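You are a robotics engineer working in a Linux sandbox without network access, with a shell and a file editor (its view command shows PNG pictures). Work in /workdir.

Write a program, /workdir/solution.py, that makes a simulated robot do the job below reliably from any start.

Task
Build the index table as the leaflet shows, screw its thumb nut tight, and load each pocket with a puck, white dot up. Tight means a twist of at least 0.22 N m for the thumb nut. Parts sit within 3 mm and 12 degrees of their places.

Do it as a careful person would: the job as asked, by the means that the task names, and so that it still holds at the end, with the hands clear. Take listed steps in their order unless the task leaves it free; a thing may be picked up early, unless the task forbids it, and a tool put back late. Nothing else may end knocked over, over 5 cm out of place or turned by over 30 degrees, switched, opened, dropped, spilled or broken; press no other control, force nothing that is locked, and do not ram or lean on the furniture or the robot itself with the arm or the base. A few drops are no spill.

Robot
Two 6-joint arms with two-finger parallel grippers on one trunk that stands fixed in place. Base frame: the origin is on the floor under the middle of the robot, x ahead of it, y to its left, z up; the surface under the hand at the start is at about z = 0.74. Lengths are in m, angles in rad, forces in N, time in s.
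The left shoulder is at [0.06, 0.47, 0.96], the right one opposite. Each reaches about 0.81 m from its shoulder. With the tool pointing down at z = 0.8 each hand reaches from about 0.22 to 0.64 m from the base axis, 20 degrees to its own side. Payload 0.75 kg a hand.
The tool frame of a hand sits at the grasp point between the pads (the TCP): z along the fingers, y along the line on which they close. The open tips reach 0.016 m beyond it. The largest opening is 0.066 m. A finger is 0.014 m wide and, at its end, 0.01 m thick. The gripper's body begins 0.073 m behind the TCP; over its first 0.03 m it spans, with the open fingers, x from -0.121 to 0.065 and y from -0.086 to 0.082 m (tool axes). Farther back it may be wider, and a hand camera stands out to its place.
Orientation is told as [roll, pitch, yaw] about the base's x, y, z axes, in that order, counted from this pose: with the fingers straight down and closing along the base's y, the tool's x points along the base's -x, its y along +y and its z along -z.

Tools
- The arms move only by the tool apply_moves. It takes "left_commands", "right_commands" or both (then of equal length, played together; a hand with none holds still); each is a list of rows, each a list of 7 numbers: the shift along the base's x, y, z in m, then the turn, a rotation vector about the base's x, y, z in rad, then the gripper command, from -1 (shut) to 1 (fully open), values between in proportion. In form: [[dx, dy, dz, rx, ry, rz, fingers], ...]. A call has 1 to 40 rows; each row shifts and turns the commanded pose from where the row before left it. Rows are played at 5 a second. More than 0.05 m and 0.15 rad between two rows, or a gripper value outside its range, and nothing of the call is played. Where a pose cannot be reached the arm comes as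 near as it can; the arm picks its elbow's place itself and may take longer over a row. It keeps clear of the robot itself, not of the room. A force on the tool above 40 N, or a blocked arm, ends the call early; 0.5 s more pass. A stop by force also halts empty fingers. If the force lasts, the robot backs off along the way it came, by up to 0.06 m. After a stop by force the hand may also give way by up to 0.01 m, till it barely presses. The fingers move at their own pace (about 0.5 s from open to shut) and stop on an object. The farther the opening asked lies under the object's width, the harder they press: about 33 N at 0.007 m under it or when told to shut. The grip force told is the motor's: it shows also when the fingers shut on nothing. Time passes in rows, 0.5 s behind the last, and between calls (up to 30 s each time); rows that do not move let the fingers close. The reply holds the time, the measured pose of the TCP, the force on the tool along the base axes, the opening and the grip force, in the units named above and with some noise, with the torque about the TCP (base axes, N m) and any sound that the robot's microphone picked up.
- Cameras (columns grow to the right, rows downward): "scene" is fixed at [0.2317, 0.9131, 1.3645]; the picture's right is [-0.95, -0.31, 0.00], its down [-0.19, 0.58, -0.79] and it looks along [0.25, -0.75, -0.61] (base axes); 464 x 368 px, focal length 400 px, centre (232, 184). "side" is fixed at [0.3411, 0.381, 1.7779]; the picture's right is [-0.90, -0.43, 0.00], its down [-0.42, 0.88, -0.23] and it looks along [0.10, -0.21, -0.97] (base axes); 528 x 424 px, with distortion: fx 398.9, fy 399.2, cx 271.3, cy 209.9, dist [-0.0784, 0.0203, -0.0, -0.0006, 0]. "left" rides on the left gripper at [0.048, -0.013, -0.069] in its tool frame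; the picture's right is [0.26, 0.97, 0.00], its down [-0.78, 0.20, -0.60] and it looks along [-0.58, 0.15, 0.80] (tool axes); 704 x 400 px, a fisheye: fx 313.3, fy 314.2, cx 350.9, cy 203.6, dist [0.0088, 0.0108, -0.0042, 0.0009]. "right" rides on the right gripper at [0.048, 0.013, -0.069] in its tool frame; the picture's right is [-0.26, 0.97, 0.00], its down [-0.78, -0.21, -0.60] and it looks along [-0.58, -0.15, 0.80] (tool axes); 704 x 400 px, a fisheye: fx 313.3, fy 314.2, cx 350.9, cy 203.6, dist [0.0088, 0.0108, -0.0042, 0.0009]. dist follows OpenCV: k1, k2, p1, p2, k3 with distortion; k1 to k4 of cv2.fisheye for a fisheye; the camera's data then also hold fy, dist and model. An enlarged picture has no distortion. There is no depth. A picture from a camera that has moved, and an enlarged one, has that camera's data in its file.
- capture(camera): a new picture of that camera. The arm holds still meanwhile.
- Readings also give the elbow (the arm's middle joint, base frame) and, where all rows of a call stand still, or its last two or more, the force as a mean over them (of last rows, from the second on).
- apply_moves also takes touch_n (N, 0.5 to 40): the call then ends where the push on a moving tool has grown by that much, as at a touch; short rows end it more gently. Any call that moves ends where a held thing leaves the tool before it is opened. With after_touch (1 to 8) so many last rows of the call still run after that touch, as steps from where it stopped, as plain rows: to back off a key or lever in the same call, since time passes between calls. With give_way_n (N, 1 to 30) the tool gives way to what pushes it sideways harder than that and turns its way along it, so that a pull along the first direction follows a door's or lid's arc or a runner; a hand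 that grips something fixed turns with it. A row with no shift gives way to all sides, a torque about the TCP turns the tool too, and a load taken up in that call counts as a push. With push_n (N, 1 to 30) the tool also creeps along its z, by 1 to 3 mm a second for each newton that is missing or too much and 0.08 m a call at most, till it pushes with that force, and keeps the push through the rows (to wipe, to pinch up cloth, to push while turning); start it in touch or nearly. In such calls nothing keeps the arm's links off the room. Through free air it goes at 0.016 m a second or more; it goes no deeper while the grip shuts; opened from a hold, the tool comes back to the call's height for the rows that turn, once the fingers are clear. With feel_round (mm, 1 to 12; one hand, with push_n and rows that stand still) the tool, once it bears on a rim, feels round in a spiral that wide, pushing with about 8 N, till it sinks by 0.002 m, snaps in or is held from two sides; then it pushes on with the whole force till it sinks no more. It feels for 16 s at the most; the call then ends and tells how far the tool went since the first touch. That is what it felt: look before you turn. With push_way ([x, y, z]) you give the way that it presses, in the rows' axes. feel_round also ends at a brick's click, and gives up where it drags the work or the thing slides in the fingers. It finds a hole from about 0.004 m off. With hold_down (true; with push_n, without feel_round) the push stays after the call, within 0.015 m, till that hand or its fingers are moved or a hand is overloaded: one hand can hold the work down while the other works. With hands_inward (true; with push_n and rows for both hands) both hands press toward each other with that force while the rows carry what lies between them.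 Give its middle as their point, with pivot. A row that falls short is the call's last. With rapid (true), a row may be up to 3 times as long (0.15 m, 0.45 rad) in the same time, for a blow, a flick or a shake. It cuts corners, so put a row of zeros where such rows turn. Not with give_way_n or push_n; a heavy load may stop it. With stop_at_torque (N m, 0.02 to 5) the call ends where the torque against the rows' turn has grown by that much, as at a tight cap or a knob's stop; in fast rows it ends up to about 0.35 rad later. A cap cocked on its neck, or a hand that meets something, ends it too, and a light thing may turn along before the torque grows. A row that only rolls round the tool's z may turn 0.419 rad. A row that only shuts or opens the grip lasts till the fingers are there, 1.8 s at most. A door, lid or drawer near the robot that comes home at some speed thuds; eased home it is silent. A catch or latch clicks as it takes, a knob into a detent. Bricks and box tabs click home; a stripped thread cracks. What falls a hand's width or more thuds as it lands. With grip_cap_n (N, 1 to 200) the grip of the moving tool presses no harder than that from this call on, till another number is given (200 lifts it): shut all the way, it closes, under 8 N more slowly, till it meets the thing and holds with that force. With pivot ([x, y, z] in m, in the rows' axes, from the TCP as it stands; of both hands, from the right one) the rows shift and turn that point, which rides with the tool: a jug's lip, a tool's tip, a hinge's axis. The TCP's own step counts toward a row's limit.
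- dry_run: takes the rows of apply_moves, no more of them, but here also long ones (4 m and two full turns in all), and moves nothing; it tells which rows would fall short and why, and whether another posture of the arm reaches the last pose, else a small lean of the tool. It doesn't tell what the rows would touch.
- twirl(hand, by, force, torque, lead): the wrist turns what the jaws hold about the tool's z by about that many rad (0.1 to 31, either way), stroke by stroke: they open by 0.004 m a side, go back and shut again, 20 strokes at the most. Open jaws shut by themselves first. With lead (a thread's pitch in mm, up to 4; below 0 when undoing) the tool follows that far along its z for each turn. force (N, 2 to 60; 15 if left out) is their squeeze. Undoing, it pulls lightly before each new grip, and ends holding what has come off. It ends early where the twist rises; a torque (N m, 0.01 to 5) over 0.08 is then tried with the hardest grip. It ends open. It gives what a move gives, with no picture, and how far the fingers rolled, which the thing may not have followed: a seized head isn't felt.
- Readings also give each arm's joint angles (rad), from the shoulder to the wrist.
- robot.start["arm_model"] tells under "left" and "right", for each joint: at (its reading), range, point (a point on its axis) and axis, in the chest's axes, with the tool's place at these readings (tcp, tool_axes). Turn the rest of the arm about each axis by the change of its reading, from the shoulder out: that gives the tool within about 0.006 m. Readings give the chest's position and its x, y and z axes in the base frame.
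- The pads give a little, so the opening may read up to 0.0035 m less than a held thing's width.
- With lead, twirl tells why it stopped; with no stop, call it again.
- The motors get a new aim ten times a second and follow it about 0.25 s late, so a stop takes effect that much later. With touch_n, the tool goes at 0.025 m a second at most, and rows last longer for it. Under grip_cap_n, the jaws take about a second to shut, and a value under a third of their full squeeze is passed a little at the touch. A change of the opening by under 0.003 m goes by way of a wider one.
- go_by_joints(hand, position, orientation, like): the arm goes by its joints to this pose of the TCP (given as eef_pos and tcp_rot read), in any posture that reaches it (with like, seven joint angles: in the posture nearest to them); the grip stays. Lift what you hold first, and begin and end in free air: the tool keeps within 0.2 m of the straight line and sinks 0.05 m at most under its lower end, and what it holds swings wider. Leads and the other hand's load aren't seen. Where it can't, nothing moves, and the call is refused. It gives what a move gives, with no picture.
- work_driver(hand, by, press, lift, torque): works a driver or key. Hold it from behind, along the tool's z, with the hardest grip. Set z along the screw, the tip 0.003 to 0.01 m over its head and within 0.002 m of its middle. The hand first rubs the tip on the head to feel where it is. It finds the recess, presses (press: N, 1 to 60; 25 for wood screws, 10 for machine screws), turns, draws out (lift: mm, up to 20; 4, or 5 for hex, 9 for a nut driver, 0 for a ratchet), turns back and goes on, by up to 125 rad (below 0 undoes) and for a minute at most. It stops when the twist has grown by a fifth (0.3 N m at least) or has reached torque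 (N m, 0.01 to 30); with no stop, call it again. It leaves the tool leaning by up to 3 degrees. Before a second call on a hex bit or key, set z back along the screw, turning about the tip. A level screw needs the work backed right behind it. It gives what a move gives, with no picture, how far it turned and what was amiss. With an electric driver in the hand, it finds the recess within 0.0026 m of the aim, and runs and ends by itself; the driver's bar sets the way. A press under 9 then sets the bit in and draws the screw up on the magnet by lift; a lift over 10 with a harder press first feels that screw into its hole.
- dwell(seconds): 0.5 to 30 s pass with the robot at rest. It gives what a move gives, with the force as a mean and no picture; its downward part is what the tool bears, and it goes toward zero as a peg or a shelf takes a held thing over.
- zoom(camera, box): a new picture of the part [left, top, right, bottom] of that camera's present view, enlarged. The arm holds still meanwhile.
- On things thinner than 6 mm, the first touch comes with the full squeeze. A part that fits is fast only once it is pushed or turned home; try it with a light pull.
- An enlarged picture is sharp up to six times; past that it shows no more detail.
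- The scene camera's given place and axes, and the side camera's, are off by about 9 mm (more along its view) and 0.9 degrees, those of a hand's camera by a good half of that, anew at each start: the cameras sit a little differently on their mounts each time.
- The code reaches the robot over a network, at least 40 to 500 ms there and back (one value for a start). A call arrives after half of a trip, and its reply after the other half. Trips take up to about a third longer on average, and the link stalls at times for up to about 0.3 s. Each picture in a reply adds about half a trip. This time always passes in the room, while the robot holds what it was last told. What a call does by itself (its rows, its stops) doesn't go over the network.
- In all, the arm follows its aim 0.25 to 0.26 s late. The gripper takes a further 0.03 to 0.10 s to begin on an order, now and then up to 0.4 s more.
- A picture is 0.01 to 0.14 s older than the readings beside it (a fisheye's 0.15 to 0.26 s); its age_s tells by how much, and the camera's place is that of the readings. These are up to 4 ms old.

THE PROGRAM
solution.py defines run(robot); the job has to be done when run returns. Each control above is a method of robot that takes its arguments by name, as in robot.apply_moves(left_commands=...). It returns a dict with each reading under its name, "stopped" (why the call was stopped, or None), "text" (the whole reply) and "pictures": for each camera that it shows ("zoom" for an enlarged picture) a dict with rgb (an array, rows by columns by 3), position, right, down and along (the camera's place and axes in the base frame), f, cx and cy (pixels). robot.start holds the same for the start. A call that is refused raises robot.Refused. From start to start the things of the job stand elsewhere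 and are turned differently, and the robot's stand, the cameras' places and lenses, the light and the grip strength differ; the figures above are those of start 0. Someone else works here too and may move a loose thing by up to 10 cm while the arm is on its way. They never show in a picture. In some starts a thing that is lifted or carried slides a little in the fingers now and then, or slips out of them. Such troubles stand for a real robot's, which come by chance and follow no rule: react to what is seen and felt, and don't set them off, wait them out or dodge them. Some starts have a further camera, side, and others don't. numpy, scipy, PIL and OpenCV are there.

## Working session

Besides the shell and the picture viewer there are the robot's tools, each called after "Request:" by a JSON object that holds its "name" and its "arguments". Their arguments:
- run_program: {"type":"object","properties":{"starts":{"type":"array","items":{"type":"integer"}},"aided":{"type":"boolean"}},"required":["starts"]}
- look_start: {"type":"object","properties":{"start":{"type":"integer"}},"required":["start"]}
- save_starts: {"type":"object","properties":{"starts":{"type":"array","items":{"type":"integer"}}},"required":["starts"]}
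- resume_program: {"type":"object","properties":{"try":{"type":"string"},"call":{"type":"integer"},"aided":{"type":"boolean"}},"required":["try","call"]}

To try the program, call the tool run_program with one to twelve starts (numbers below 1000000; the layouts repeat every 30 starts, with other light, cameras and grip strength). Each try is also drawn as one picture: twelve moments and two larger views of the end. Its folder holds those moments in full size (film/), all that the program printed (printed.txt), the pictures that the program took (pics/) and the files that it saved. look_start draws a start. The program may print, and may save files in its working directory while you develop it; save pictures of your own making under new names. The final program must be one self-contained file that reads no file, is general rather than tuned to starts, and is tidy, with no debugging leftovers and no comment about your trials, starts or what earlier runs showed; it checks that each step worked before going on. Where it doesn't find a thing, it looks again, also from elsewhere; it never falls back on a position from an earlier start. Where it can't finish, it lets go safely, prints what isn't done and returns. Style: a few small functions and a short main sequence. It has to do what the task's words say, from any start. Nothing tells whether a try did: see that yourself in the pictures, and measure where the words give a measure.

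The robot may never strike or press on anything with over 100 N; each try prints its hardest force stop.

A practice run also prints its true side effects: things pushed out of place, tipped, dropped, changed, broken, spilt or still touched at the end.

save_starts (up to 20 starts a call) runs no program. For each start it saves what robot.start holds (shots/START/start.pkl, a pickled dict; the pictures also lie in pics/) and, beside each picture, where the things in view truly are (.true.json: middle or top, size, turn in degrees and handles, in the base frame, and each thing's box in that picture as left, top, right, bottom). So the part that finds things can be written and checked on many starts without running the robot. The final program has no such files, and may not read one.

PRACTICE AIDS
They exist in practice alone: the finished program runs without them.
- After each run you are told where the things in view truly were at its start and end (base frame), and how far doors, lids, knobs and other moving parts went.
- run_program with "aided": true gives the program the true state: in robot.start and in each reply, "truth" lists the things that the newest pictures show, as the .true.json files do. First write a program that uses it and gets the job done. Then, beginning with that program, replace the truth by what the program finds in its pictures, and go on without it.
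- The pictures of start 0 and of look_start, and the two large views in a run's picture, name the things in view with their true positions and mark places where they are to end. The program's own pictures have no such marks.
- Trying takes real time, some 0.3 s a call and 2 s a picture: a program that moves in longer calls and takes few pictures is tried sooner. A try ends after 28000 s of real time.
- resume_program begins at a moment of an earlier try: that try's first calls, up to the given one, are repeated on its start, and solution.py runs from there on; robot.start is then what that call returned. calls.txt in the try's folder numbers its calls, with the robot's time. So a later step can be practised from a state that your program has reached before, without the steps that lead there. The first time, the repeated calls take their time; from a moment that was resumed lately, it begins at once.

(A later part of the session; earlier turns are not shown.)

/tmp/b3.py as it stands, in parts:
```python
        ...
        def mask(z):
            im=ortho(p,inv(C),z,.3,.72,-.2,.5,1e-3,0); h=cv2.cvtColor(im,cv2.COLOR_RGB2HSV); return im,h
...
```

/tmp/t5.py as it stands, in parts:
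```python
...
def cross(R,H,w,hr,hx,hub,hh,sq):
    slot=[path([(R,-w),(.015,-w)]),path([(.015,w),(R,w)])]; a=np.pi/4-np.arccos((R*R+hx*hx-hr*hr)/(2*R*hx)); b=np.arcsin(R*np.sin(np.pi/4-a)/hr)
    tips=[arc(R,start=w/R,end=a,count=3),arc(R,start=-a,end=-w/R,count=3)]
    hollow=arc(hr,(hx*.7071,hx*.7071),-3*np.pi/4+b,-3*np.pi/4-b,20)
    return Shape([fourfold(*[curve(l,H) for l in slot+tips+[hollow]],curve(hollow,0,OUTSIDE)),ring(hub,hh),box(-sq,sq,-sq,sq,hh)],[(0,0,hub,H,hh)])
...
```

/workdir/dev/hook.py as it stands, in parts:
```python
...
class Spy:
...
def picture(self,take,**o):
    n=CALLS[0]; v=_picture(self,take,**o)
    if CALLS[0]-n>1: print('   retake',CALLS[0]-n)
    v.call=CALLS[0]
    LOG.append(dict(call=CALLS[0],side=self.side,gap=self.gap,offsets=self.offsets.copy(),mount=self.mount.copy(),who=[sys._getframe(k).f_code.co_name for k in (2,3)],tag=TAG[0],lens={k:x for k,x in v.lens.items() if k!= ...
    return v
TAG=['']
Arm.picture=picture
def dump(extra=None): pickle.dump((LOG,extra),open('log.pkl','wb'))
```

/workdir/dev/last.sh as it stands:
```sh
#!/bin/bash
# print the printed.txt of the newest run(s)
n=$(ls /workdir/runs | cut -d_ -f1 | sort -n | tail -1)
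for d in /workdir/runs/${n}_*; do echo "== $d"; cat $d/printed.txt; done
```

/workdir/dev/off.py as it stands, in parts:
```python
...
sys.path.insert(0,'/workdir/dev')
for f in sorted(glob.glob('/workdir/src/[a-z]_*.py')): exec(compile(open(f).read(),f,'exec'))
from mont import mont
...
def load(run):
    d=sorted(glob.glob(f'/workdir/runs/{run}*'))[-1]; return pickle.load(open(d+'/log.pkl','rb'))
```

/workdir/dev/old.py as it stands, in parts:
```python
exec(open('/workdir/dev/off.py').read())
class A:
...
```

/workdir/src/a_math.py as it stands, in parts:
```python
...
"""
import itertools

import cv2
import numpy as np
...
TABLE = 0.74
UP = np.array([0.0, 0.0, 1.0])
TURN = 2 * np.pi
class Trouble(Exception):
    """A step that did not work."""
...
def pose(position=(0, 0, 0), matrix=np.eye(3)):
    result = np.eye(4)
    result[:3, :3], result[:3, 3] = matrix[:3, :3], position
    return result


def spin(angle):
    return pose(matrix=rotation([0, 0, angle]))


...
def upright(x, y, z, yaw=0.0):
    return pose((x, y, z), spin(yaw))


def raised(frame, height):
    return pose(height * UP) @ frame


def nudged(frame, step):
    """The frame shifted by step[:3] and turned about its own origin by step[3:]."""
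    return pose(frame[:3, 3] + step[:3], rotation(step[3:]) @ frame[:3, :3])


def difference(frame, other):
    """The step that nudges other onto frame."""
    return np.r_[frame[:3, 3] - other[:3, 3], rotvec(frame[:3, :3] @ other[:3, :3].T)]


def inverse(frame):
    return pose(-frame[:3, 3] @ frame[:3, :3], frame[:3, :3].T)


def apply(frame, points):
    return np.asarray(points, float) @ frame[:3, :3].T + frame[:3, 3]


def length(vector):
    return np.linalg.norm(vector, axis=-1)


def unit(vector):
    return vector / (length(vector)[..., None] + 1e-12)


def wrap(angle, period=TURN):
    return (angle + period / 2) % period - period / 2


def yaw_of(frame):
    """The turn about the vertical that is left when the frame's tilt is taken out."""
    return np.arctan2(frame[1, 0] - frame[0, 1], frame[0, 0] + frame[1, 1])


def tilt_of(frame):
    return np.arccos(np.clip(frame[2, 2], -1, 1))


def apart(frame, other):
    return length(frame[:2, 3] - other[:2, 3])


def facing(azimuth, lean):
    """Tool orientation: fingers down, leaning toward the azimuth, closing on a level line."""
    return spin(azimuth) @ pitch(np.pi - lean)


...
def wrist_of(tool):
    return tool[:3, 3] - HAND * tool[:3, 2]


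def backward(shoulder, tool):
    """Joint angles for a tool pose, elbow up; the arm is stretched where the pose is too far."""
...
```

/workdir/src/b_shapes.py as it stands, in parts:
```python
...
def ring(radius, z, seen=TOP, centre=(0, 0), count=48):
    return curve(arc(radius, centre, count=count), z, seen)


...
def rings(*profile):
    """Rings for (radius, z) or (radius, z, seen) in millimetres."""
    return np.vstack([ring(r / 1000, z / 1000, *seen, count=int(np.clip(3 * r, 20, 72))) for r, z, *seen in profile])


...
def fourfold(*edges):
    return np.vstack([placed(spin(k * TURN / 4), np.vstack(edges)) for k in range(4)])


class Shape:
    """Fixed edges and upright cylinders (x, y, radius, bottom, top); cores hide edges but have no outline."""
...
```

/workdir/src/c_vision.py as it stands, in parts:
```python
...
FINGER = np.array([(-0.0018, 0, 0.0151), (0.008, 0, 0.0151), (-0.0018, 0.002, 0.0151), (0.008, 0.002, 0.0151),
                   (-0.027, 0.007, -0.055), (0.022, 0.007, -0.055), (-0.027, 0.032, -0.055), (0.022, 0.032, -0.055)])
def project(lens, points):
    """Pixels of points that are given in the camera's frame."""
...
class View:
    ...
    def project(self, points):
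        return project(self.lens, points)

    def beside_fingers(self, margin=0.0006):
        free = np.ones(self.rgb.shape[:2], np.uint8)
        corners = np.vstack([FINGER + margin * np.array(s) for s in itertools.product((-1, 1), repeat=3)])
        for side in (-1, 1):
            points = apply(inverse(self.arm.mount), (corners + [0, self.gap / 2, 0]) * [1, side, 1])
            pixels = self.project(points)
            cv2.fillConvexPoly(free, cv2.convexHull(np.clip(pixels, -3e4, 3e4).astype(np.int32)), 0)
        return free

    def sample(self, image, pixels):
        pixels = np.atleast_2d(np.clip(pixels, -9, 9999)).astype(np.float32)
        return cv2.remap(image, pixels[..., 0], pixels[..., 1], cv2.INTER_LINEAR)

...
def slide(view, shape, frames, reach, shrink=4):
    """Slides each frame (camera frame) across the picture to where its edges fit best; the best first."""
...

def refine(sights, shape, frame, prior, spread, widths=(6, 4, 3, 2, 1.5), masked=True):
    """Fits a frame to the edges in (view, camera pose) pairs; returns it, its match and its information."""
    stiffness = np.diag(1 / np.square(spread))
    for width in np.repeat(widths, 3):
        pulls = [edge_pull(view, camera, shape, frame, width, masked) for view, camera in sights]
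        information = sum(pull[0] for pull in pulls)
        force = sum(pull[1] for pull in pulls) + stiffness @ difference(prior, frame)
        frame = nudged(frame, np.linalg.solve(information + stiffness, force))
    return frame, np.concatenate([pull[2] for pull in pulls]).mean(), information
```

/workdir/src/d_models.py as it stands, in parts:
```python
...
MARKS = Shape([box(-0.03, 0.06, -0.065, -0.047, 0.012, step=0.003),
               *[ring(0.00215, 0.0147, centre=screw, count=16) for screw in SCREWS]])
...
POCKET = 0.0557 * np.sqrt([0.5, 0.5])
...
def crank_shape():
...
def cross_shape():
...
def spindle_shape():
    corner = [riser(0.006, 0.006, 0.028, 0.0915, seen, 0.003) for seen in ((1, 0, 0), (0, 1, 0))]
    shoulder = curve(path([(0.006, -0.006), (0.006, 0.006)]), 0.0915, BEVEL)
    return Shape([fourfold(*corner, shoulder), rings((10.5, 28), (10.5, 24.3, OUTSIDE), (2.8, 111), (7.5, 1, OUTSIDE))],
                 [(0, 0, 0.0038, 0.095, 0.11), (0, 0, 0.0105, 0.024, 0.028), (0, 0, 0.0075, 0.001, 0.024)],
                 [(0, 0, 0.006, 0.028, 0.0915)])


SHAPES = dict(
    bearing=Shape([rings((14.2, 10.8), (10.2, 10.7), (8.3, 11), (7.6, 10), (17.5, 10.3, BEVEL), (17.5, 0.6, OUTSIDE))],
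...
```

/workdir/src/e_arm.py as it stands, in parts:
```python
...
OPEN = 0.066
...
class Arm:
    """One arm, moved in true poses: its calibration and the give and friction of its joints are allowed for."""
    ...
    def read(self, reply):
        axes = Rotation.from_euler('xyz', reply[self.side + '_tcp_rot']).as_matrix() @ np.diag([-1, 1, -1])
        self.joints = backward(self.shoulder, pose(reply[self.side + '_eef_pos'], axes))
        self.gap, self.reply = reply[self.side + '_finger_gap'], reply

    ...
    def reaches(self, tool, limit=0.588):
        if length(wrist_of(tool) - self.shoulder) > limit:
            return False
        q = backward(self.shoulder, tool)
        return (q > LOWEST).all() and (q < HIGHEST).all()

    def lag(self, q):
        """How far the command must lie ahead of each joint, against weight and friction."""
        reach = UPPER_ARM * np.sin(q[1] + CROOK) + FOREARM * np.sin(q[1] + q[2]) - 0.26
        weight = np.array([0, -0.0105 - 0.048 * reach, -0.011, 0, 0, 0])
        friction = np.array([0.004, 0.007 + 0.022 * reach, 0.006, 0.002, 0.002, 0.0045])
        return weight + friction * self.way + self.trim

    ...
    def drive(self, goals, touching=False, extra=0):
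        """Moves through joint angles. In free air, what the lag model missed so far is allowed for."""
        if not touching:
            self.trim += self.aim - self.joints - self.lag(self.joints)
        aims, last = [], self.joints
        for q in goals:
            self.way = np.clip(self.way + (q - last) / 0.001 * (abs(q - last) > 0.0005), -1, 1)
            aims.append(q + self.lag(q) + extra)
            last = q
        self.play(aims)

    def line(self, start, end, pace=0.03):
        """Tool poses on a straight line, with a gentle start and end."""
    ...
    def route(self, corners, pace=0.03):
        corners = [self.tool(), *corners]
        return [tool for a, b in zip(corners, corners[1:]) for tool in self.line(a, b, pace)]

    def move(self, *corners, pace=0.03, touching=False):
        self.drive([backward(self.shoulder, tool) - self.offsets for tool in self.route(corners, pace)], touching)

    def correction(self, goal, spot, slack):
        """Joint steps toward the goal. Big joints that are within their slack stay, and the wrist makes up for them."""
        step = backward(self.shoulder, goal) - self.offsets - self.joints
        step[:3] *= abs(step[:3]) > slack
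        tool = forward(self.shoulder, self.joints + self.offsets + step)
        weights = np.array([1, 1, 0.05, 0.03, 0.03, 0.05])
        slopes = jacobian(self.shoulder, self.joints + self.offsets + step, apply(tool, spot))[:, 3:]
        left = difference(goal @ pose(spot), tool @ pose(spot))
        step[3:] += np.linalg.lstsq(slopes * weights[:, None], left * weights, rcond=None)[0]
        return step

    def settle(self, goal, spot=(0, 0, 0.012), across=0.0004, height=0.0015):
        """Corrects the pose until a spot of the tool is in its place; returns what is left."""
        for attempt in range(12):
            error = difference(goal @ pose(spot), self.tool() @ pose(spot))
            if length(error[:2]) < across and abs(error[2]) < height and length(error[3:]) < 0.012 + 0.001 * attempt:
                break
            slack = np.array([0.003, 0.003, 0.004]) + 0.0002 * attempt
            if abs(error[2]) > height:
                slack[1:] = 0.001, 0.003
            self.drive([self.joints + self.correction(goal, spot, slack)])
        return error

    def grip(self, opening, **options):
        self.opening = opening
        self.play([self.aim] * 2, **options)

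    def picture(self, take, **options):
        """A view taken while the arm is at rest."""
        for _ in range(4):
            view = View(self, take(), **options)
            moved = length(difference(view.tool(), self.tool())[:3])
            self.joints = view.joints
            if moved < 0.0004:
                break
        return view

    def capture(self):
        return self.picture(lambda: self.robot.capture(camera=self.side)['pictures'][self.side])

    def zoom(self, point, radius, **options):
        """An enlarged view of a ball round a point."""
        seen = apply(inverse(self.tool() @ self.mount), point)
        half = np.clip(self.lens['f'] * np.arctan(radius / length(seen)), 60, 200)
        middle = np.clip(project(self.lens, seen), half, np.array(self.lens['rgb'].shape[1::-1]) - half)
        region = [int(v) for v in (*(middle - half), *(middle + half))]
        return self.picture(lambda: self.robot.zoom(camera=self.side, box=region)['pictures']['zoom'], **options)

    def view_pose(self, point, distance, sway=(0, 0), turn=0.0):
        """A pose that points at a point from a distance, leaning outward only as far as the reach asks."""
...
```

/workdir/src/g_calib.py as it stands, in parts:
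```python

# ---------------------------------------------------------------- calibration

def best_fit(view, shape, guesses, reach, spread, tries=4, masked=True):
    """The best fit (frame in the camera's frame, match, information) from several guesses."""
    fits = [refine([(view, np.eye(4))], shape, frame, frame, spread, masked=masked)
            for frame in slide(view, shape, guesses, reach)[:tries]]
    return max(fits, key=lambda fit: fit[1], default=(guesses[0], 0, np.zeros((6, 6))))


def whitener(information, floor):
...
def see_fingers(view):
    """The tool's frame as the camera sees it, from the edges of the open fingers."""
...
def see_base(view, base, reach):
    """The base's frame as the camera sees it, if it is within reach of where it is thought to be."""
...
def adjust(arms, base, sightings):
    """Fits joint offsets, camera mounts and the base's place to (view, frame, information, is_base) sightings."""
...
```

View /tmp/a.png

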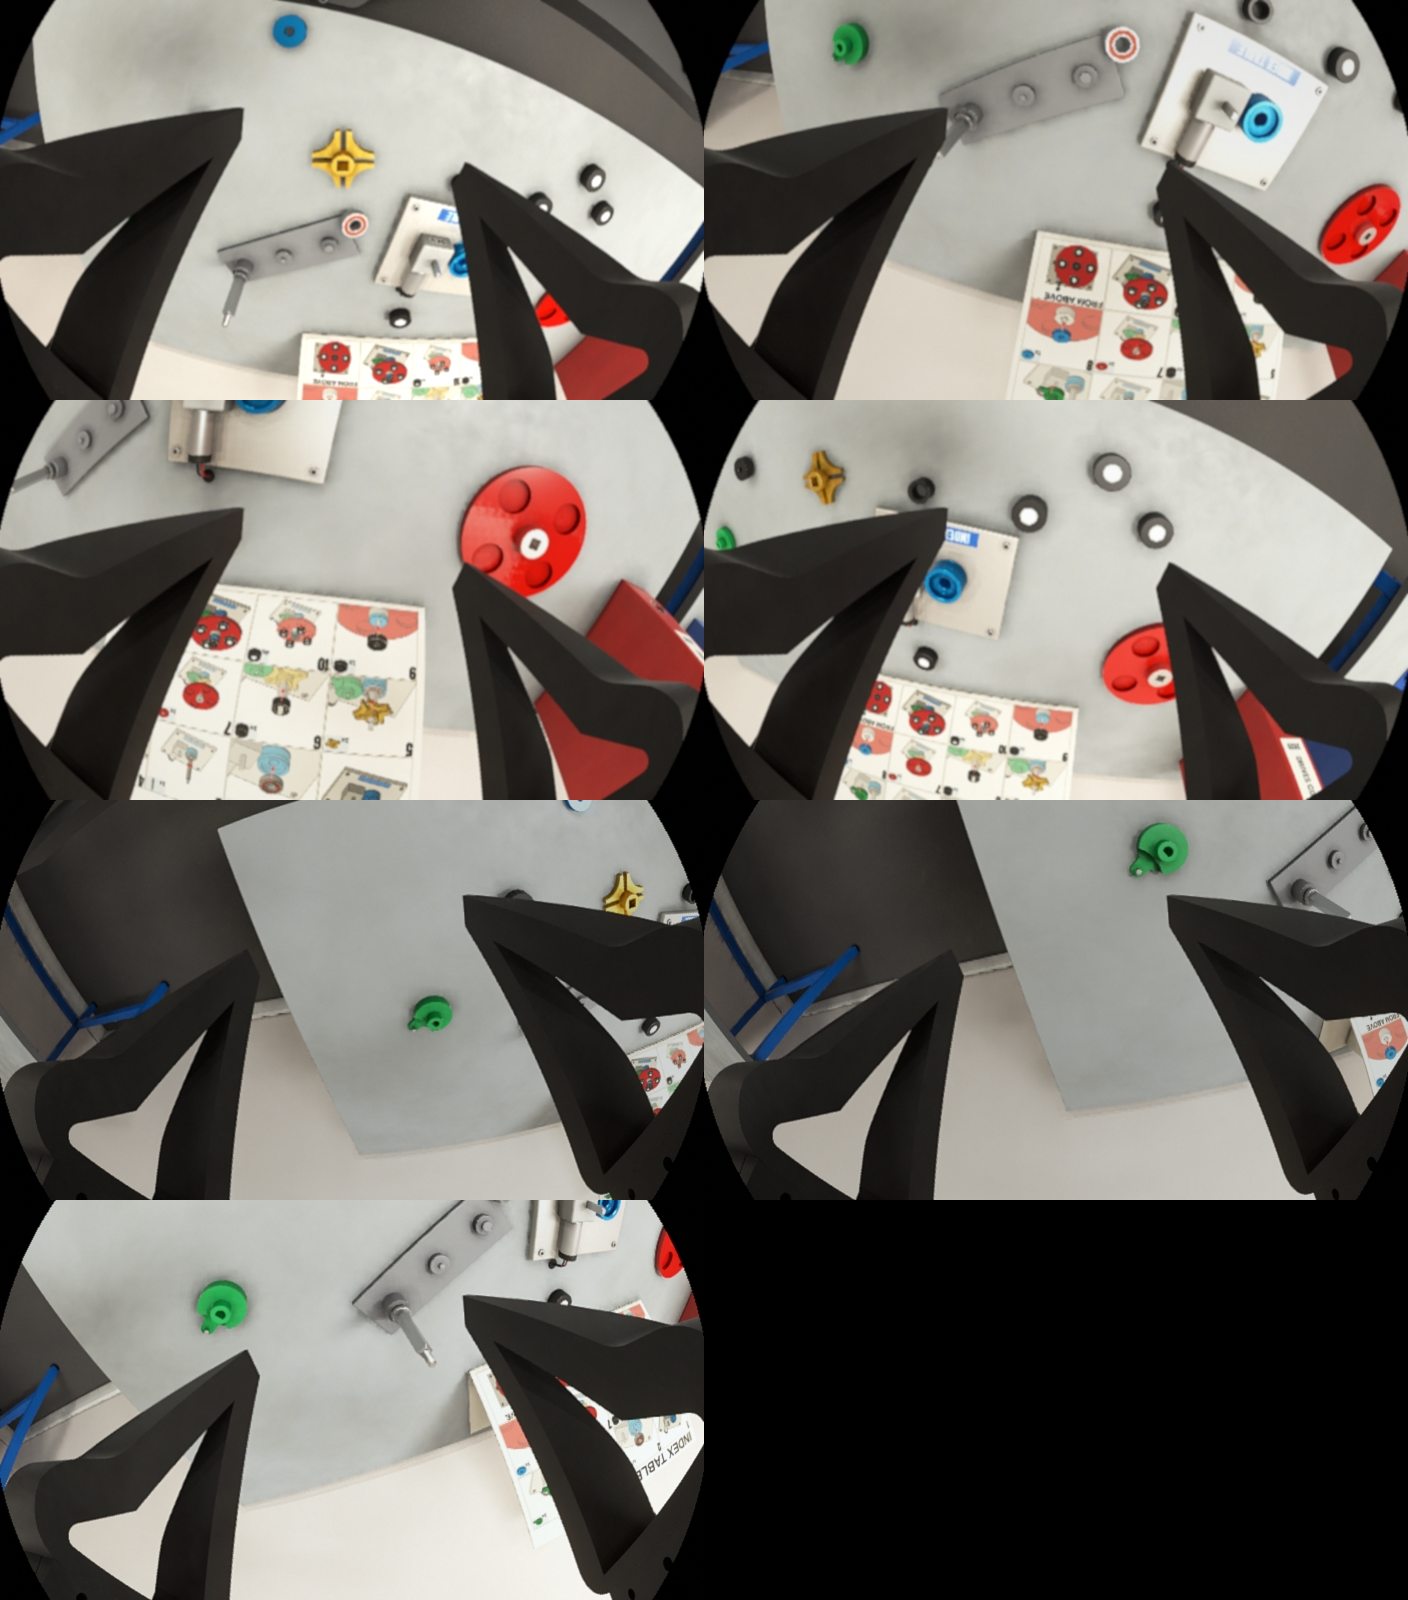

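```bash
cd /workdir; python3 - <<'E'
s=open('src/d_models.py').read()
a=s.index("SHAPES = dict(")
s=s[:a]+'''def turned_shape(radius, height, *profile):
    return Shape([rings(*profile)], [(0, 0, radius, 0, height)])


@dataclass
class Kind:
    """A kind of part. Its bulk is a few upright cylinders (x, radius, height); the last one is gripped."""
    name: str
    shape: Shape
    colour: str
    face: tuple          # inner and outer radius and height of a ring that shows the colour
    bulk: list
    tips: float          # how far over the underside the fingertips end
    period: float = 0    # the turn after which it looks the same; 0 if round
    count: int = 1

    def __post_init__(self):
        self.radius = max(x + radius for x, radius, _ in self.bulk)
        self.width, self.height = 2 * self.bulk[-1][1], self.bulk[-1][2]


BEARING = Kind('ball bearing', turned_shape(0.0175, 0.0103, (14.2, 10.8), (10.2, 10.7), (8.3, 11), (7.6, 10),
                                            (17.5, 10.3, BEVEL), (17.5, 0.6, OUTSIDE)),
               'red', (0.0112, 0.0132, 0.0107), [(0, 0.0175, 0.011)], 0.0045)
SPINDLE = Kind('spindle', spindle_shape(), None, None, [(0, 0.0105, 0.028), (0, 0.006, 0.111)], 0.07, TURN / 4)
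CRANK = Kind('drive crank', crank_shape(), 'green', (0.007, 0.016, 0.02),
             [(0, 0.026, 0.014), (0.0355, 0.0075, 0.0135), (0, 0.0102, 0.0275)], 0.0165, TURN)
CROSS = Kind('geneva cross', cross_shape(), 'yellow', (0.01, 0.02, 0.015),
             [(0, 0.0356, 0.008), (0, 0.0126, 0.022)], 0.011, TURN / 4)
SLEEVE = Kind('spacer sleeve', turned_shape(0.014, 0.0155, (9.8, 16), (8.8, 15), (13.5, 16), (14, 15.5, BEVEL),
                                            (14, 0.5, OUTSIDE)),
              'black', (0.0105, 0.013, 0.016), [(0, 0.014, 0.016)], 0.004)
DISC = Kind('index disc', Shape([rings((83.5, 12), (83.5, 0.3, OUTSIDE), (18.1, 28)),
                                 fourfold(ring(0.02, 0.012, centre=POCKET, count=32)),
                                 box(-0.0063, 0.0063, -0.0063, 0.0063, 0.028)], [(0, 0, 0.018, 0.012, 0.028)]),
            'red', (0.04, 0.08, 0.012), [(0, 0.0835, 0.012), (0, 0.018, 0.028)], 0.015, TURN / 4)
WASHER = Kind('clamp washer', turned_shape(0.017, 0.0075, (5.3, 8), (4.3, 7), (16.5, 8), (17, 7.5, BEVEL), (17, 0.5, OUTSIDE)),
              'blue', (0.007, 0.015, 0.008), [(0, 0.017, 0.008)], 0.0015)
NUT = Kind('thumb nut', turned_shape(0.0178, 0.0195, (4.35, 19.3), (5, 20), (17.6, 19.8), (17.5, 0.5, OUTSIDE)),
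           'black', (0.006, 0.016, 0.02), [(0, 0.018, 0.02)], 0.005)
PUCK = Kind('work puck', turned_shape(0.019, 0.018, (9, 19.1), (18, 19), (19, 18, BEVEL), (19, 1, OUTSIDE)),
            'black', (0.0105, 0.017, 0.019), [(0, 0.019, 0.019)], 0.0085, count=4)
KINDS = (BEARING, SPINDLE, CRANK, CROSS, SLEEVE, DISC, WASHER, NUT, PUCK)
BOARD = Shape([box(-0.167, 0.032, -0.035, 0.035, 0.007, step=0.004), rings((13.6, 27), (13.6, 7, OUTSIDE))],
              [(0, 0, 0.0136, 0.007, 0.027)])
SOCKET_FLOOR = 0.008


@dataclass(eq=False)
class Thing:
    kind: Kind
    frame: np.ndarray
    fitted: bool = False

'''
open('src/d_models.py','w').write(s)
s=open('src/a_math.py').read()
s=s.replace("import itertools\n","import itertools\nfrom dataclasses import dataclass\n")
open('src/a_math.py','w').write(s)

s=open('src/c_vision.py').read()
s=s.replace('''def refine(sights, shape, frame, prior, spread, widths=(6, 4, 3, 2, 1.5), masked=True):
    """Fits a frame to the edges in (view, camera pose) pairs; returns it, its match and its information."""
    stiffness = np.diag(1 / np.square(spread))
''','''def refine(sights, shape, frame, prior, spread, widths=(6, 4, 3, 2, 1.5), masked=True, pivot=(0, 0, 0)):
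    """Fits a frame to the edges in (view, camera pose) pairs; returns it, its match and its information.

    The spread tells how far the pivot, a point of the shape, may shift and turn from the prior.
    """
    lever = np.eye(6)
    lever[:3, 3:] = np.cross(np.eye(3), prior[:3, :3] @ pivot).T
    stiffness = lever.T @ np.diag(1 / np.square(spread)) @ lever
''')
s=s.replace('''        free = np.ones(self.rgb.shape[:2], np.uint8)
''','''        """Ones where the picture is not hidden by the fingers."""
        free = np.ones(self.rgb.shape[:2], np.uint8)
''')
s=s.replace('''        corners = np.vstack([FINGER + margin * np.array(s) for s in itertools.product((-1, 1), repeat=3)])
''','''        corners = np.vstack([FINGER + margin * np.array(s) for s in itertools.product((-1, 1), repeat=3)])
        if self.lens.get('model') == 'fisheye':
            rows, columns = np.indices(free.shape)
            free[np.hypot(columns - self.centre[0], rows - self.centre[1]) > 1.05 * self.focus[0]] = 0
''')
open('src/c_vision.py','w').write(s)

s=open('src/e_arm.py').read()
s=s.replace("friction = np.array([0.004, 0.007 + 0.022 * reach, 0.006, 0.002, 0.002, 0.0045])","friction = np.array([0.0035, 0.006 + 0.02 * reach, 0.005, 0.001, 0.001, 0.003])")
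s=s.replace("self.way = np.clip(self.way + (q - last) / 0.001 * (abs(q - last) > 0.0005), -1, 1)","self.way = np.clip(self.way + (q - last) / 0.002, -1, 1)")
s=s.replace('''    def move(self, *corners, pace=0.03, touching=False):
        self.drive([backward(self.shoulder, tool) - self.offsets for tool in self.route(corners, pace)], touching)
''','''    def joints_for(self, tool):
        return backward(self.shoulder, tool) - self.offsets

    def move(self, *corners, pace=0.03, touching=False):
        tools = self.route(corners, pace)
        self.drive([self.joints_for(tool) for tool in tools + tools[-1:] * 2], touching)
''')
s=s.replace("step = backward(self.shoulder, goal) - self.offsets - self.joints","step = self.joints_for(goal) - self.joints")
a=s.index("    def settle(");b=s.index("    def grip(")
s=s[:a]+'''    def settle(self, goal, spot=(0, 0, 0.012), across=0.0006, height=0.0015):
        """Corrects the pose until a spot of the tool is in its place; returns what is left."""
        for attempt in range(10):
            error, ease = difference(goal @ pose(spot), self.tool() @ pose(spot)), 1 + 0.08 * attempt
            if length(error[:2]) < across * ease and abs(error[2]) < height * ease and length(error[3:]) < 0.014 * ease:
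                break
            slack = np.array([0.003, 0.001, 0.005] if abs(error[2]) > height * ease else [0.004, 0.006, 0.008]) * ease
            step = self.correction(goal, spot, slack)
            self.drive([self.joints + step * share for share in (0.4, 0.8, 1)])
        return error

'''+s[b:]
s=s.replace("if moved < 0.0004:","if moved < 0.0008:")
open('src/e_arm.py','w').write(s)
E
cat > src/f_finding.py <<'E'

# ---------------------------------------------------------------- finding things

HUES = dict(red=(5, 22), yellow=(45, 18), green=(130, 40), blue=(205, 30))
CELL = 0.0015


def balanced(view):
    """The picture in shares of the table's own colour."""
    rgb = cv2.GaussianBlur(view.rgb.astype(np.float32), (0, 0), 0.7) + 1
    grey = rgb[(view.free > 0) & (np.ptp(rgb, axis=2) < 0.3 * rgb.max(2)) & (rgb.max(2) > 85)]
    return rgb / (np.median(grey, 0) if len(grey) > 500 else np.float32(170))


def shows(colours, name):
    """How clearly balanced colours are the named one, from 0 to 1."""
    hue, saturation, value = np.moveaxis(cv2.cvtColor(colours.astype(np.float32), cv2.COLOR_RGB2HSV), -1, 0)
    if name == 'black':
        return np.clip((0.72 - value) / 0.2, 0, 1) * np.clip((0.55 - saturation) / 0.15, 0, 1)
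    if name == 'grey':
        return np.clip((0.93 - value) / 0.15, 0, 1) * (value > 0.4) * (saturation < 0.2)
    middle, width = HUES[name]
    return (abs(wrap(hue - middle, 360)) < width) * np.clip((saturation - 0.1) / 0.2, 0, 1) * (value > 0.25)


class Plan:
    """A view laid flat on a level plane over the table, within bounds (x0, x1, y0, y1)."""

    def __init__(self, view, bounds, height=0.012):
        grid = np.meshgrid(np.arange(*bounds[:2], CELL), np.arange(*bounds[2:], CELL), [TABLE + height], indexing='ij')
        self.points, camera = np.concatenate(grid, 2), view.camera()
        pixels = view.project(apply(inverse(camera), self.points))
        self.colours = view.sample(balanced(view), pixels)
        steep = unit(camera[:3, 3] - self.points)[..., 2] > 0.55
        self.known = (view.sample(cv2.erode(view.free, np.ones((5, 5))), pixels) * steep).astype(np.float32)

    def blobs(self, colour, inside, around):
        """How much more the colour shows within one mask than within another, at every point."""
        strength = (shows(self.colours, colour) * self.known).astype(np.float32)
        sums = [[cv2.filter2D(image, -1, (mask / mask.sum()).astype(np.float32), borderType=cv2.BORDER_CONSTANT)
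                 for image in (strength, self.known)] for mask in (inside, around)]
        (within, known), (outside, known_outside) = sums
        return (within / (known + 0.01) - outside / (known_outside + 0.01)) * (known > 0.7) * (known_outside > 0.5)

    def peaks(self, score, least, spacing=0.03):
        tops = (score == cv2.dilate(score, np.ones((int(spacing / CELL) | 1,) * 2))) & (score > least)
        return sorted(zip(score[tops], self.points[tops]), key=lambda peak: -peak[0])

    def spots(self, colour, radius, least):
        reach = np.arange(-int(radius / CELL) - 9, int(radius / CELL) + 10) * CELL
        distance = np.hypot(*np.meshgrid(reach, reach))
        return self.peaks(self.blobs(colour, distance < radius, abs(distance - radius - 0.009) < 0.004), least, 1.7 * radius)

    def boards(self):
        """Likely frames of the peg board, with the origin under its socket; the best first."""
        reach = np.arange(-80, 81) * CELL
        points, found = np.stack(np.meshgrid(reach, reach, [0], indexing='ij'), -1)[:, :, 0], []
        for yaw in np.radians(np.arange(-180, 0, 6)):
            beyond = (abs(apply(spin(-yaw), points)[..., :2]) - (0.1, 0.035)).max(2)
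            for score, point in self.peaks(self.blobs('grey', beyond < 0, abs(beyond - 0.01) < 0.006), 0.25, 0.1)[:1]:
                found.append((score, upright(*point[:2], TABLE, yaw) @ pose((0.0675, 0, 0))))
        return sorted(found, key=lambda board: -board[0])


def colour_match(view, kind, frame):
    """The share of the part's face that has the right colour; only a puck has a white middle."""
    if kind.colour is None:
        return 1.0
    inner, outer, z = kind.face
    colours, seen = balanced(view), inverse(view.camera()) @ frame
    face = view.project(apply(seen, np.vstack([ring(r, z)[:, :3] for r in np.linspace(inner, outer, 3)])))[None]
    free = view.sample(view.free, face) > 0
    share = shows(view.sample(colours, face), kind.colour)[free].mean() if free.any() else 0
    if kind.colour == 'black':
        dot = view.sample(colours, view.project(apply(seen, ring(0.007, z)[:, :3]))[None])
        share *= (np.mean(dot.mean(2) > 0.8) > 0.6) == (kind is PUCK)
    return share


def fit_part(view, kind, guesses, reach, spread):
    """The best (frame, match) for a part near the guesses."""
    camera, fits = view.camera(), [(guesses[0], 0)]
    for frame in slide(view, kind.shape, [inverse(camera) @ guess for guess in guesses], reach)[:3]:
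        frame = camera @ frame
        prior = min(guesses, key=lambda guess: length(difference(guess, frame)[2:] * [10, 1, 1, 1]))
        sight = frame[:3, 3] - camera[:3, 3]
        frame = pose(frame[:3, 3] + sight * (prior[2, 3] - frame[2, 3]) / min(sight[2], -0.02), prior)
        frame, match, _ = refine([(view, camera)], kind.shape, frame, frame, spread)
        fits.append((frame, match * min(1, colour_match(view, kind, frame) / 0.4)))
    return max(fits, key=lambda fit: fit[1])


def identify(view, kinds, point):
    """Which of the kinds stands near the point, and how: (kind, frame, match)."""
    fits = []
    for kind in kinds:
        yaws = np.arange(0, kind.period or 0.1, 0.13)
        guesses = [upright(*point[:2], TABLE + z, yaw) for yaw in yaws for z in (0, 0.014)]
        fits.append((kind, *fit_part(view, kind, guesses, 0.02, [0.01, 0.01, 0.006, 0.01, 0.01, 0.2])))
    return max(fits, key=lambda fit: fit[2])


def fit_tilted(view, kind, frame):
    """The best (frame, match) for a part that may lean on something."""
    swings = [apply(spin(angle), [tilt, 0, 0]) for tilt in (0.2, 0.45) for angle in np.arange(8) * TURN / 8]
    level = upright(*frame[:2, 3], TABLE + 0.005, yaw_of(frame))
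    guesses = [nudged(level, np.r_[0, 0, 0, swing]) @ spin(yaw) for swing in [np.zeros(3), *swings]
               for yaw in ((-0.1, 0, 0.1) if kind.period else (0,))]
    return fit_part(view, kind, guesses, 0.012, [0.01, 0.01, 0.008, 0.15, 0.15, 0.2])

E
cat >> src/g_calib.py <<'E'

def spot_base(cell):
    """Finds the base roughly by its blue housing, and returns the first sighting of it."""
    arm = cell.arms[0]
    for y, x in itertools.product((0.17, 0.32, 0.02), (0.5, 0.42, 0.58)):
        arm.move(arm.view_pose((x, y, TABLE), 0.3))
        for _, point in Plan(arm.capture(), (0.3, 0.75, -0.2, 0.5), 0.03).spots('blue', 0.024, 0.3)[:3]:
            view = arm.zoom(point, 0.14)
            frame, match, information = see_base(view, upright(*point[:2], TABLE, -TURN / 4), 0.03)
            if match > 0.55:
                found = view.camera() @ frame
                return upright(*found[:2, 3], TABLE, yaw_of(found)), (view, frame, information, True)
    raise Trouble('the base was not found')


def calibrate(cell):
    """Measures each camera against its fingers, then each arm's joint offsets by looking at the base."""
    sightings = []
    for arm in cell.arms:
        cell.use(arm)
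        for y in (0.25, 0.1, 0.35):
            arm.move(arm.view_pose((0.42, y * arm.sign - 0.05 * (arm.sign < 0), TABLE), 0.27))
            view = arm.zoom(apply(arm.tool(), 0.005 * UP), 0.06, with_fingers=True)
            frame, match, information = see_fingers(view)
            if match > 0.8:
                break
        arm.mount = inverse(frame)
        sightings.append((view, frame, information, False))
        if cell.base is None:
            cell.base, sighting = spot_base(cell)
            sightings.append(sighting)
        seen = 0
        for distance, outward, sideways, turn in CALIBRATION_VIEWS:
            middle = apply(cell.base, (0.015, 0, 0.012))
            tool = arm.view_pose(middle, distance, (outward, sideways), turn)
            if tool is None or seen >= 8 or not cell.go(arm, tool, optional=True):
                continue
            view = arm.zoom(middle, 0.115 if seen > 1 else 0.14)
            frame, match, information = see_base(view, cell.base, 0.012 if seen > 2 else 0.035)
            if match > 0.5:
                seen += 1
                sightings.append((view, frame, information, True))
                cell.base, _ = adjust(cell.arms, cell.base, sightings)
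        if seen < 4:
            raise Trouble(f'the {arm.side} arm could not be calibrated')
    for k, (view, _, _, is_base) in enumerate(sightings):
        if is_base:
            guess = inverse(view.camera()) @ cell.base
            frame, _, information = refine([(view, np.eye(4))], MARKS, guess, guess, [0.01] * 3 + [0.02] * 3, (3, 2, 1.5, 1))
            sightings[k] = (view, frame, information, True)
    cell.base, misfits = adjust(cell.arms, cell.base, sightings)
    note('calibrated', misfits.round(1))

E
python3 - <<'E'
s=open('/workdir/src/g_calib.py').read()
s=s.replace('''calibration

def best_fit''','''calibration

# Distance, outward and sideways lean, and turn of the hand for the views of the base.
CALIBRATION_VIEWS = [(0.24, 0, 0, 0), (0.2, 0.1, 0.3, 0.5), (0.2, 0.1, -0.3, -0.5), (0.16, 0.55, 0, 0),
                     (0.17, 0, 0, 1.2), (0.13, 0, 0, 0), (0.17, 0, 0, -1.2), (0.32, 0.3, 0, 0),
                     (0.22, 0.3, 0.35, -0.4), (0.22, 0.3, -0.35, 0.4), (0.26, 0, 0, 0.8), (0.26, 0, 0, -0.8)]


def best_fit''')
open('/workdir/src/g_calib.py','w').write(s)
E
cat > src/h_cell.py <<'E'

# ---------------------------------------------------------------- the work cell

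def column(x, y, radius, top, bottom=0.0):
    """Points on the top and side of an upright cylinder."""
    levels = [(r, top) for r in np.arange(radius, 0, -0.008)] + [(radius, z) for z in np.arange(top, bottom, -0.008)[1:]]
    return np.vstack([ring(r, z, centre=(x, y), count=int(r / 0.0008) + 4)[:, :3] for r, z in levels])


def block(x0, x1, y0, y1, top, step=0.007):
    grid = np.meshgrid(np.arange(x0, x1 + step / 2, step), np.arange(y0, y1 + step / 2, step), [top])
    sides = [box(x0, x1, y0, y1, z, step=step)[:, :3] for z in np.arange(top, 0, -step)]
    return np.vstack([np.stack(grid, -1).reshape(-1, 3), *sides])


def sheet(corner, across, along, step=0.015):
    shares = np.meshgrid(*[np.linspace(0, 1, int(length(side) / step) + 2) for side in (across, along)])
    return np.add(corner, np.stack(shares, -1).reshape(-1, 2) @ [across, along])


BASE_BULK = np.vstack([block(-0.075, 0.105, -0.07, 0.085, 0.013), block(0.028, 0.072, -0.022, 0.022, 0.04),
                       block(0.036, 0.064, 0.022, 0.09, 0.04), column(0, 0, 0.024, 0.037), column(0.05, 0, 0.005, 0.065, 0.04)])
BOARD_BULK = np.vstack([block(-0.167, 0.032, -0.035, 0.035, 0.007), column(0, 0, 0.014, 0.027),
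                        column(-0.0675, 0, 0.014, 0.022), column(-0.135, 0, 0.014, 0.022)])
# Room that is left to the leaflet behind the base and to the binders on its left.
BACKDROP = np.vstack([sheet((-0.25, 0.185, 0), (0.5, 0, 0), (0, 0.16, 0.28)), sheet((-0.49, 0.03, 0), (0, 0.4, 0), (0, 0, 0.33))])
HAND_CORNERS = np.array(list(itertools.product((-0.121, 0.067), (-0.086, 0.086), (-0.069, -0.13))))


def outside(*excesses):
    """Signed distance from a box, given how far points lie beyond each pair of its faces."""
    excesses = np.stack(excesses, -1)
    return length(np.maximum(excesses, 0)) + np.minimum(excesses.max(-1), 0)


def hand_clearance(tool, gap, points):
    """How far the hand stays from the table and from points; the fingers pass over what is lower than their tips."""
    x, y, z = apply(inverse(tool), points).T
    body = outside(abs(x + 0.027) - 0.094, abs(y) - 0.086, abs(z + 0.15) - 0.081)
    back, y = 0.0151 - z, abs(y) - gap / 2
    finger = outside(np.maximum(-0.003 - 0.36 * back - x, x - 0.009 - 0.2 * back),
                     np.maximum(-y, y - 0.004 - 0.42 * back), abs(back - 0.045) - 0.045)
    tips = apply(tool, [(a, b * gap / 2, 0.0151) for a in (-0.002, 0.008) for b in (-1, 1)])[:, 2].min()
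    finger = finger[points[:, 2] > tips - 0.0005]
    lowest = apply(tool, HAND_CORNERS)[:, 2].min() - TABLE
    return min(body.min(initial=1), finger.min(initial=1) + 0.004, lowest, 1 if tips > TABLE - 0.001 else -1) - 0.004


def part_clearance(kind, frame, points):
    x, y, z = apply(inverse(frame), points).T
    return min(outside(np.hypot(x - a, y) - radius, abs(z - height / 2) - height / 2).min(initial=1) for a, radius, height in kind.bulk)


def bulk_of(kind, frame):
    """Points on a part and on the room under it."""
    under = TABLE - frame[2, 3] if tilt_of(frame) < 0.1 and kind is not PUCK else 0
    return apply(frame, np.vstack([column(x, 0, radius, height, under) for x, radius, height in kind.bulk]))


class Cell:
    """The two arms and what is known of the things on the table."""

    def __init__(self, robot):
        self.arms = [Arm(robot, 'left'), Arm(robot, 'right')]
        self.base, self.board, self.things, self.working = None, None, [], None

    def all(self, kind, fitted=None):
        return [thing for thing in self.things if thing.kind is kind and fitted in (None, thing.fitted)]

    def obstacles(self, without=None, near=None):
        clouds = [bulk_of(thing.kind, thing.frame) for thing in self.things if thing is not without]
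        clouds += [apply(frame, bulk) for frame, bulk in ((self.base, BASE_BULK), (self.base, BACKDROP), (self.board, BOARD_BULK))
                   if frame is not None]
        points = np.vstack([np.zeros((0, 3)), *clouds])
        return points if near is None else points[length(points[:, :2] - near[:2, 3]) < 0.24]

    def use(self, arm):
        """Parks the other arm, so that this one has the table to itself."""
        if self.working is not arm:
            self.park(self.arms[arm is self.arms[0]])
            self.working = arm

    def park(self, arm):
        self.go(arm, pose((0.27, 0.52 * arm.sign, 1.07), facing(0, 0)))

    def way_to(self, arm, goal, load=None):
        """Corners of a clear way: up, across and down. A load is a (thing, its frame in the hand) pair."""
        start, points = arm.tool(), self.obstacles(load and load[0])
        lowest = max(start[2, 3], goal[2, 3])
        floor = TABLE + (0.1 if self.board is not None else 0.17)
        best, most = None, -1
        for height in (0, *np.arange(max(lowest, floor), max(lowest, floor) + 0.17, 0.02)):
            ends = [arm.lifted(tool, height) for tool in (start, goal)]
            tools = arm.line(*ends, pace=0.015)
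            if (height or min(start[2, 3], goal[2, 3]) > floor) and all(arm.reaches(tool, 0.6) for tool in tools):
                room = min(min(hand_clearance(tool, arm.opening, points),
                               part_clearance(load[0].kind, tool @ load[1], points) if load else 1) for tool in tools)
                if room > most + 0.001:
                    best, most = [*ends, goal], room
                if room > 0.02:
                    break
        return best if most > 0 else None

    def go(self, arm, goal, load=None, optional=False):
        corners = self.way_to(arm, goal, load)
        if corners is None and not optional:
            raise Trouble(f'no clear way for the {arm.side} arm')
        if corners:
            arm.move(*corners)
        return corners is not None

    def look_at(self, point, distance, turn=0.0, arm=None):
        """Points the better placed hand at a point, and returns its arm."""
        arm = arm or min(self.arms, key=lambda a: length(a.shoulder - point) - 0.08 * (a is self.working))
        self.use(arm)
        for farther in (0, 0.04, 0.08, 0.15):
            tool = arm.view_pose(point, distance + farther, turn=turn)
            if tool is not None and hand_clearance(tool, OPEN, self.obstacles()) > 0.01 and self.go(arm, tool, optional=True):
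                return arm
        raise Trouble('a place cannot be looked at')

E
cat > src/i_survey.py <<'E'

# ---------------------------------------------------------------- surveying

# Colour, radius and least strength of the spots by which the kinds are found.
SPOTS = [('red', 0.08, 0.4, [DISC]), ('green', 0.026, 0.25, [CRANK]), ('yellow', 0.026, 0.2, [CROSS]),
         ('blue', 0.017, 0.25, [WASHER]), ('red', 0.015, 0.1, [BEARING]), ('black', 0.018, 0.25, [PUCK, NUT, SLEEVE])]
GOOD_MATCH = 0.5


def missing(cell):
    return [kind for kind in KINDS if len(cell.all(kind)) < kind.count]


def explained(cell, colour, point):
    """Whether a spot of colour belongs to a known thing."""
    x, y, _ = apply(inverse(cell.base), point)
    if colour == 'blue' and np.hypot(x, y) < 0.035:
        return True
    return any(thing.kind.colour == colour and length(thing.frame[:2, 3] - point[:2]) < thing.kind.radius + 0.006
               for thing in cell.things)


def inspect(cell, arm, kinds, point):
    """Enlarges a spot, and adds the part that is there."""
    view = arm.zoom(point, max(kind.radius for kind in kinds) + 0.022)
    kind, frame, match = identify(view, kinds, point)
    if 0.2 < match < 0.65:
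        tilted, tilted_match = fit_tilted(view, kind, frame)
        if tilted_match > match + 0.1:
            frame, match = tilted, tilted_match
    note('inspect', kind.name, round(match, 2), frame[:3, 3], round(tilt_of(frame), 2))
    known = any(apart(thing.frame, frame) < 0.015 for thing in cell.all(kind))
    if match > GOOD_MATCH and not known and len(cell.all(kind)) < kind.count:
        cell.things.append(Thing(kind, frame))
    return match > GOOD_MATCH


def inspect_board(cell, arm, guess):
    """Measures the peg board, and the spindle in its socket."""
    view = arm.zoom(apply(guess, (-0.05, 0, 0.02)), 0.15)
    guesses = [guess @ pose((-0.0675, 0, 0)) @ spin(turn + end) @ pose((0.0675, 0, 0))
               for turn in (-0.08, -0.04, 0, 0.04, 0.08) for end in (0, np.pi)]
    frame, match = fit_part(view, Kind('board', BOARD, None, None, [(0, 0, 0)], 0), guesses, 0.025,
                            [0.02, 0.02, 0.001, 0.003, 0.003, 0.1])
    note('board', round(match, 2), frame[:3, 3], yaw_of(frame))
    if match > GOOD_MATCH:
        cell.board = upright(*frame[:2, 3], TABLE, yaw_of(frame))
        cell.things.append(Thing(SPINDLE, raised(cell.board, SOCKET_FLOOR)))


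def scan(cell, arm, bounds):
    """Takes a picture and inspects its spots; returns those that stay unexplained."""
    plan, left = Plan(arm.capture(), bounds), []
    for colour, radius, least, kinds in SPOTS:
        for _, point in plan.spots(colour, radius, least)[:6]:
            if set(map(id, kinds)) & set(map(id, missing(cell))) and not explained(cell, colour, point):
                if not inspect(cell, arm, kinds, point):
                    left.append((colour, kinds, point))
    if cell.board is None:
        for _, guess in plan.boards()[:1]:
            inspect_board(cell, arm, guess)
    return left


def survey(cell, near=None):
    """Looks over the table, from ever new places, until every part is found."""
    x, y = cell.base[:2, 3]
    bounds = (x - 0.27, x + 0.26, y - 0.58, y + 0.48)
    grid = [(x + dx, y + dy) for k, dy in enumerate((-0.34, -0.1, 0.24)) for dx in (-0.14, 0.03, 0.15)[::1 - 2 * (k % 2)]]
    for shift, turn in (((0, 0), 0), ((-0.04, 0.11), 0.5), ((0.03, -0.1), -0.5)):
        left = []
        for place in ([] if near is None else [near[:2]]) + list(np.add(grid, shift)):
            if missing(cell):
                point = np.r_[place, TABLE]
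                left += scan(cell, cell.look_at(point, 0.27, turn), bounds)
        for colour, kinds, point in left:
            if set(map(id, kinds)) & set(map(id, missing(cell))) and not explained(cell, colour, point):
                inspect(cell, cell.look_at(point, 0.12, turn), kinds, point)
    if missing(cell):
        raise Trouble('not found: ' + ', '.join(kind.name for kind in missing(cell)))

E
python3 - <<'E'
s=open('/workdir/src/d_models.py').read().replace("@dataclass\nclass Kind","@dataclass(eq=False)\nclass Kind"); open('/workdir/src/d_models.py','w').write(s)
s=open('/workdir/src/i_survey.py').read().replace("set(map(id, kinds)) & set(map(id, missing(cell)))","set(kinds) & set(missing(cell))"); open('/workdir/src/i_survey.py','w').write(s)
s=open('/workdir/src/e_arm.py').read()
s=s.replace('''    def lag(self, q):''','''    def lifted(self, tool, height):
        """The tool raised to at least that height, and drawn in where it would be out of reach."""
        tool = raised(tool, max(0, height - tool[2, 3]))
        wrist = wrist_of(tool) - self.shoulder
        excess = length(wrist[:2]) - np.sqrt(max(0.595 ** 2 - wrist[2] ** 2, 0))
        return pose(np.r_[-max(excess, 0) * unit(wrist[:2]), 0]) @ tool

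    def lag(self, q):''')
open('/workdir/src/e_arm.py','w').write(s)
s=open('/workdir/dev/hook.py').read()
s=s.replace("for f in sorted(glob","def note(*a): print('[%d]'%CALLS[0],*a)\nfor f in sorted(glob").replace("    if CALLS[0]-n>1: print('   retake',CALLS[0]-n)\n","    RETAKES[0]+=CALLS[0]-n-1\n").replace("TAG=['']","TAG=['']; RETAKES=[0]")
open('/workdir/dev/hook.py','w').write(s)
s=open('/workdir/dev/off.py').read()
s=s.replace("for f in sorted(glob","note=print\nfor f in sorted(glob"); open('/workdir/dev/off.py','w').write(s)
E
cat > solution.py <<'E'
exec(open('/workdir/dev/hook.py').read())
import io, contextlib, traceback
def run(robot):
    robot=Spy(robot); cell=Cell(robot); t=time.time()
    with open('notes.txt','w') as f, contextlib.redirect_stdout(f):
        try:
            calibrate(cell); note('real',time.time()-t,cell.base[:3,3],yaw_of(cell.base))
            for a in cell.arms: print(a.offsets*1e3,difference(a.mount,a.given_mount)*1e3)
            survey(cell); note('real',time.time()-t,'retakes',RETAKES)
            for th in cell.things: print(th.kind.name,th.frame[:3,3],round(np.degrees(yaw_of(th.frame))),round(np.degrees(tilt_of(th.frame))))
        except Exception: print(traceback.format_exc())
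        finally: dump(dict(base=cell.base,board=cell.board,things=[(t.kind.name,t.frame) for t in cell.things],cal=[(a.offsets,a.mount) for a in cell.arms]))
E
sed -i 's/printed.txt/notes.txt/' dev/last.sh
```

```text
(no output)
```

Request:
{"name": "run_program", "arguments": {"starts": [9]}}

```text
start 9: the program ran to its end; ended at 950 s after 456 calls; force stops 0; side effects: none; picture: runs/011_start9/film.png
truly, at the start (base frame, m): ball bearing middle [0.49, 0.155, 0.75], turned 19.0 degrees; spindle middle [0.607, 0.018, 0.803], turned -56.0 degrees; geneva cross middle [0.41, 0.121, 0.751], turned 103.0 degrees; drive crank middle [0.551, -0.165, 0.753], turned -55.0 degrees; spacer sleeve middle [0.405, 0.27, 0.748], turned 98.0 degrees; index disc middle [0.581, 0.629, 0.754], turned 91.0 degrees; clamp washer middle [0.284, 0.037, 0.744], turned 27.0 degrees; work puck middle [0.337, 0.464, 0.749], turned -98.0 degrees; work puck middle [0.404, 0.395, 0.749], turned -111.0 degrees; work puck middle [0.669, 0.282, 0.749], turned 126.0 degrees; work puck middle [0.383, 0.531, 0.749], turned -118.0 degrees; thumb nut middle [0.404, -0.047, 0.75], turned -86.0 degrees; peg board middle [0.569, 0.075, 0.754], turned -56.0 degrees
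truly, at the end (base frame, m): ball bearing middle [0.49, 0.155, 0.75], turned 19.0 degrees; spindle middle [0.607, 0.018, 0.803], turned -56.0 degrees; geneva cross middle [0.41, 0.121, 0.751], turned 103.0 degrees; drive crank middle [0.551, -0.165, 0.753], turned -55.0 degrees; spacer sleeve middle [0.405, 0.27, 0.748], turned 98.0 degrees; index disc middle [0.581, 0.629, 0.754], turned 91.0 degrees; clamp washer middle [0.284, 0.037, 0.744], turned 27.0 degrees; work puck middle [0.337, 0.464, 0.749], turned -98.0 degrees; work puck middle [0.404, 0.395, 0.749], turned -111.0 degrees; work puck middle [0.669, 0.282, 0.749], turned 126.0 degrees; work puck middle [0.383, 0.531, 0.749], turned -118.0 degrees; thumb nut middle [0.404, -0.047, 0.75], turned -86.0 degrees; peg board middle [0.569, 0.075, 0.754], turned -56.0 degrees; leaflet middle [0.832, 0.348, 0.873], turned -83.0 degrees
```

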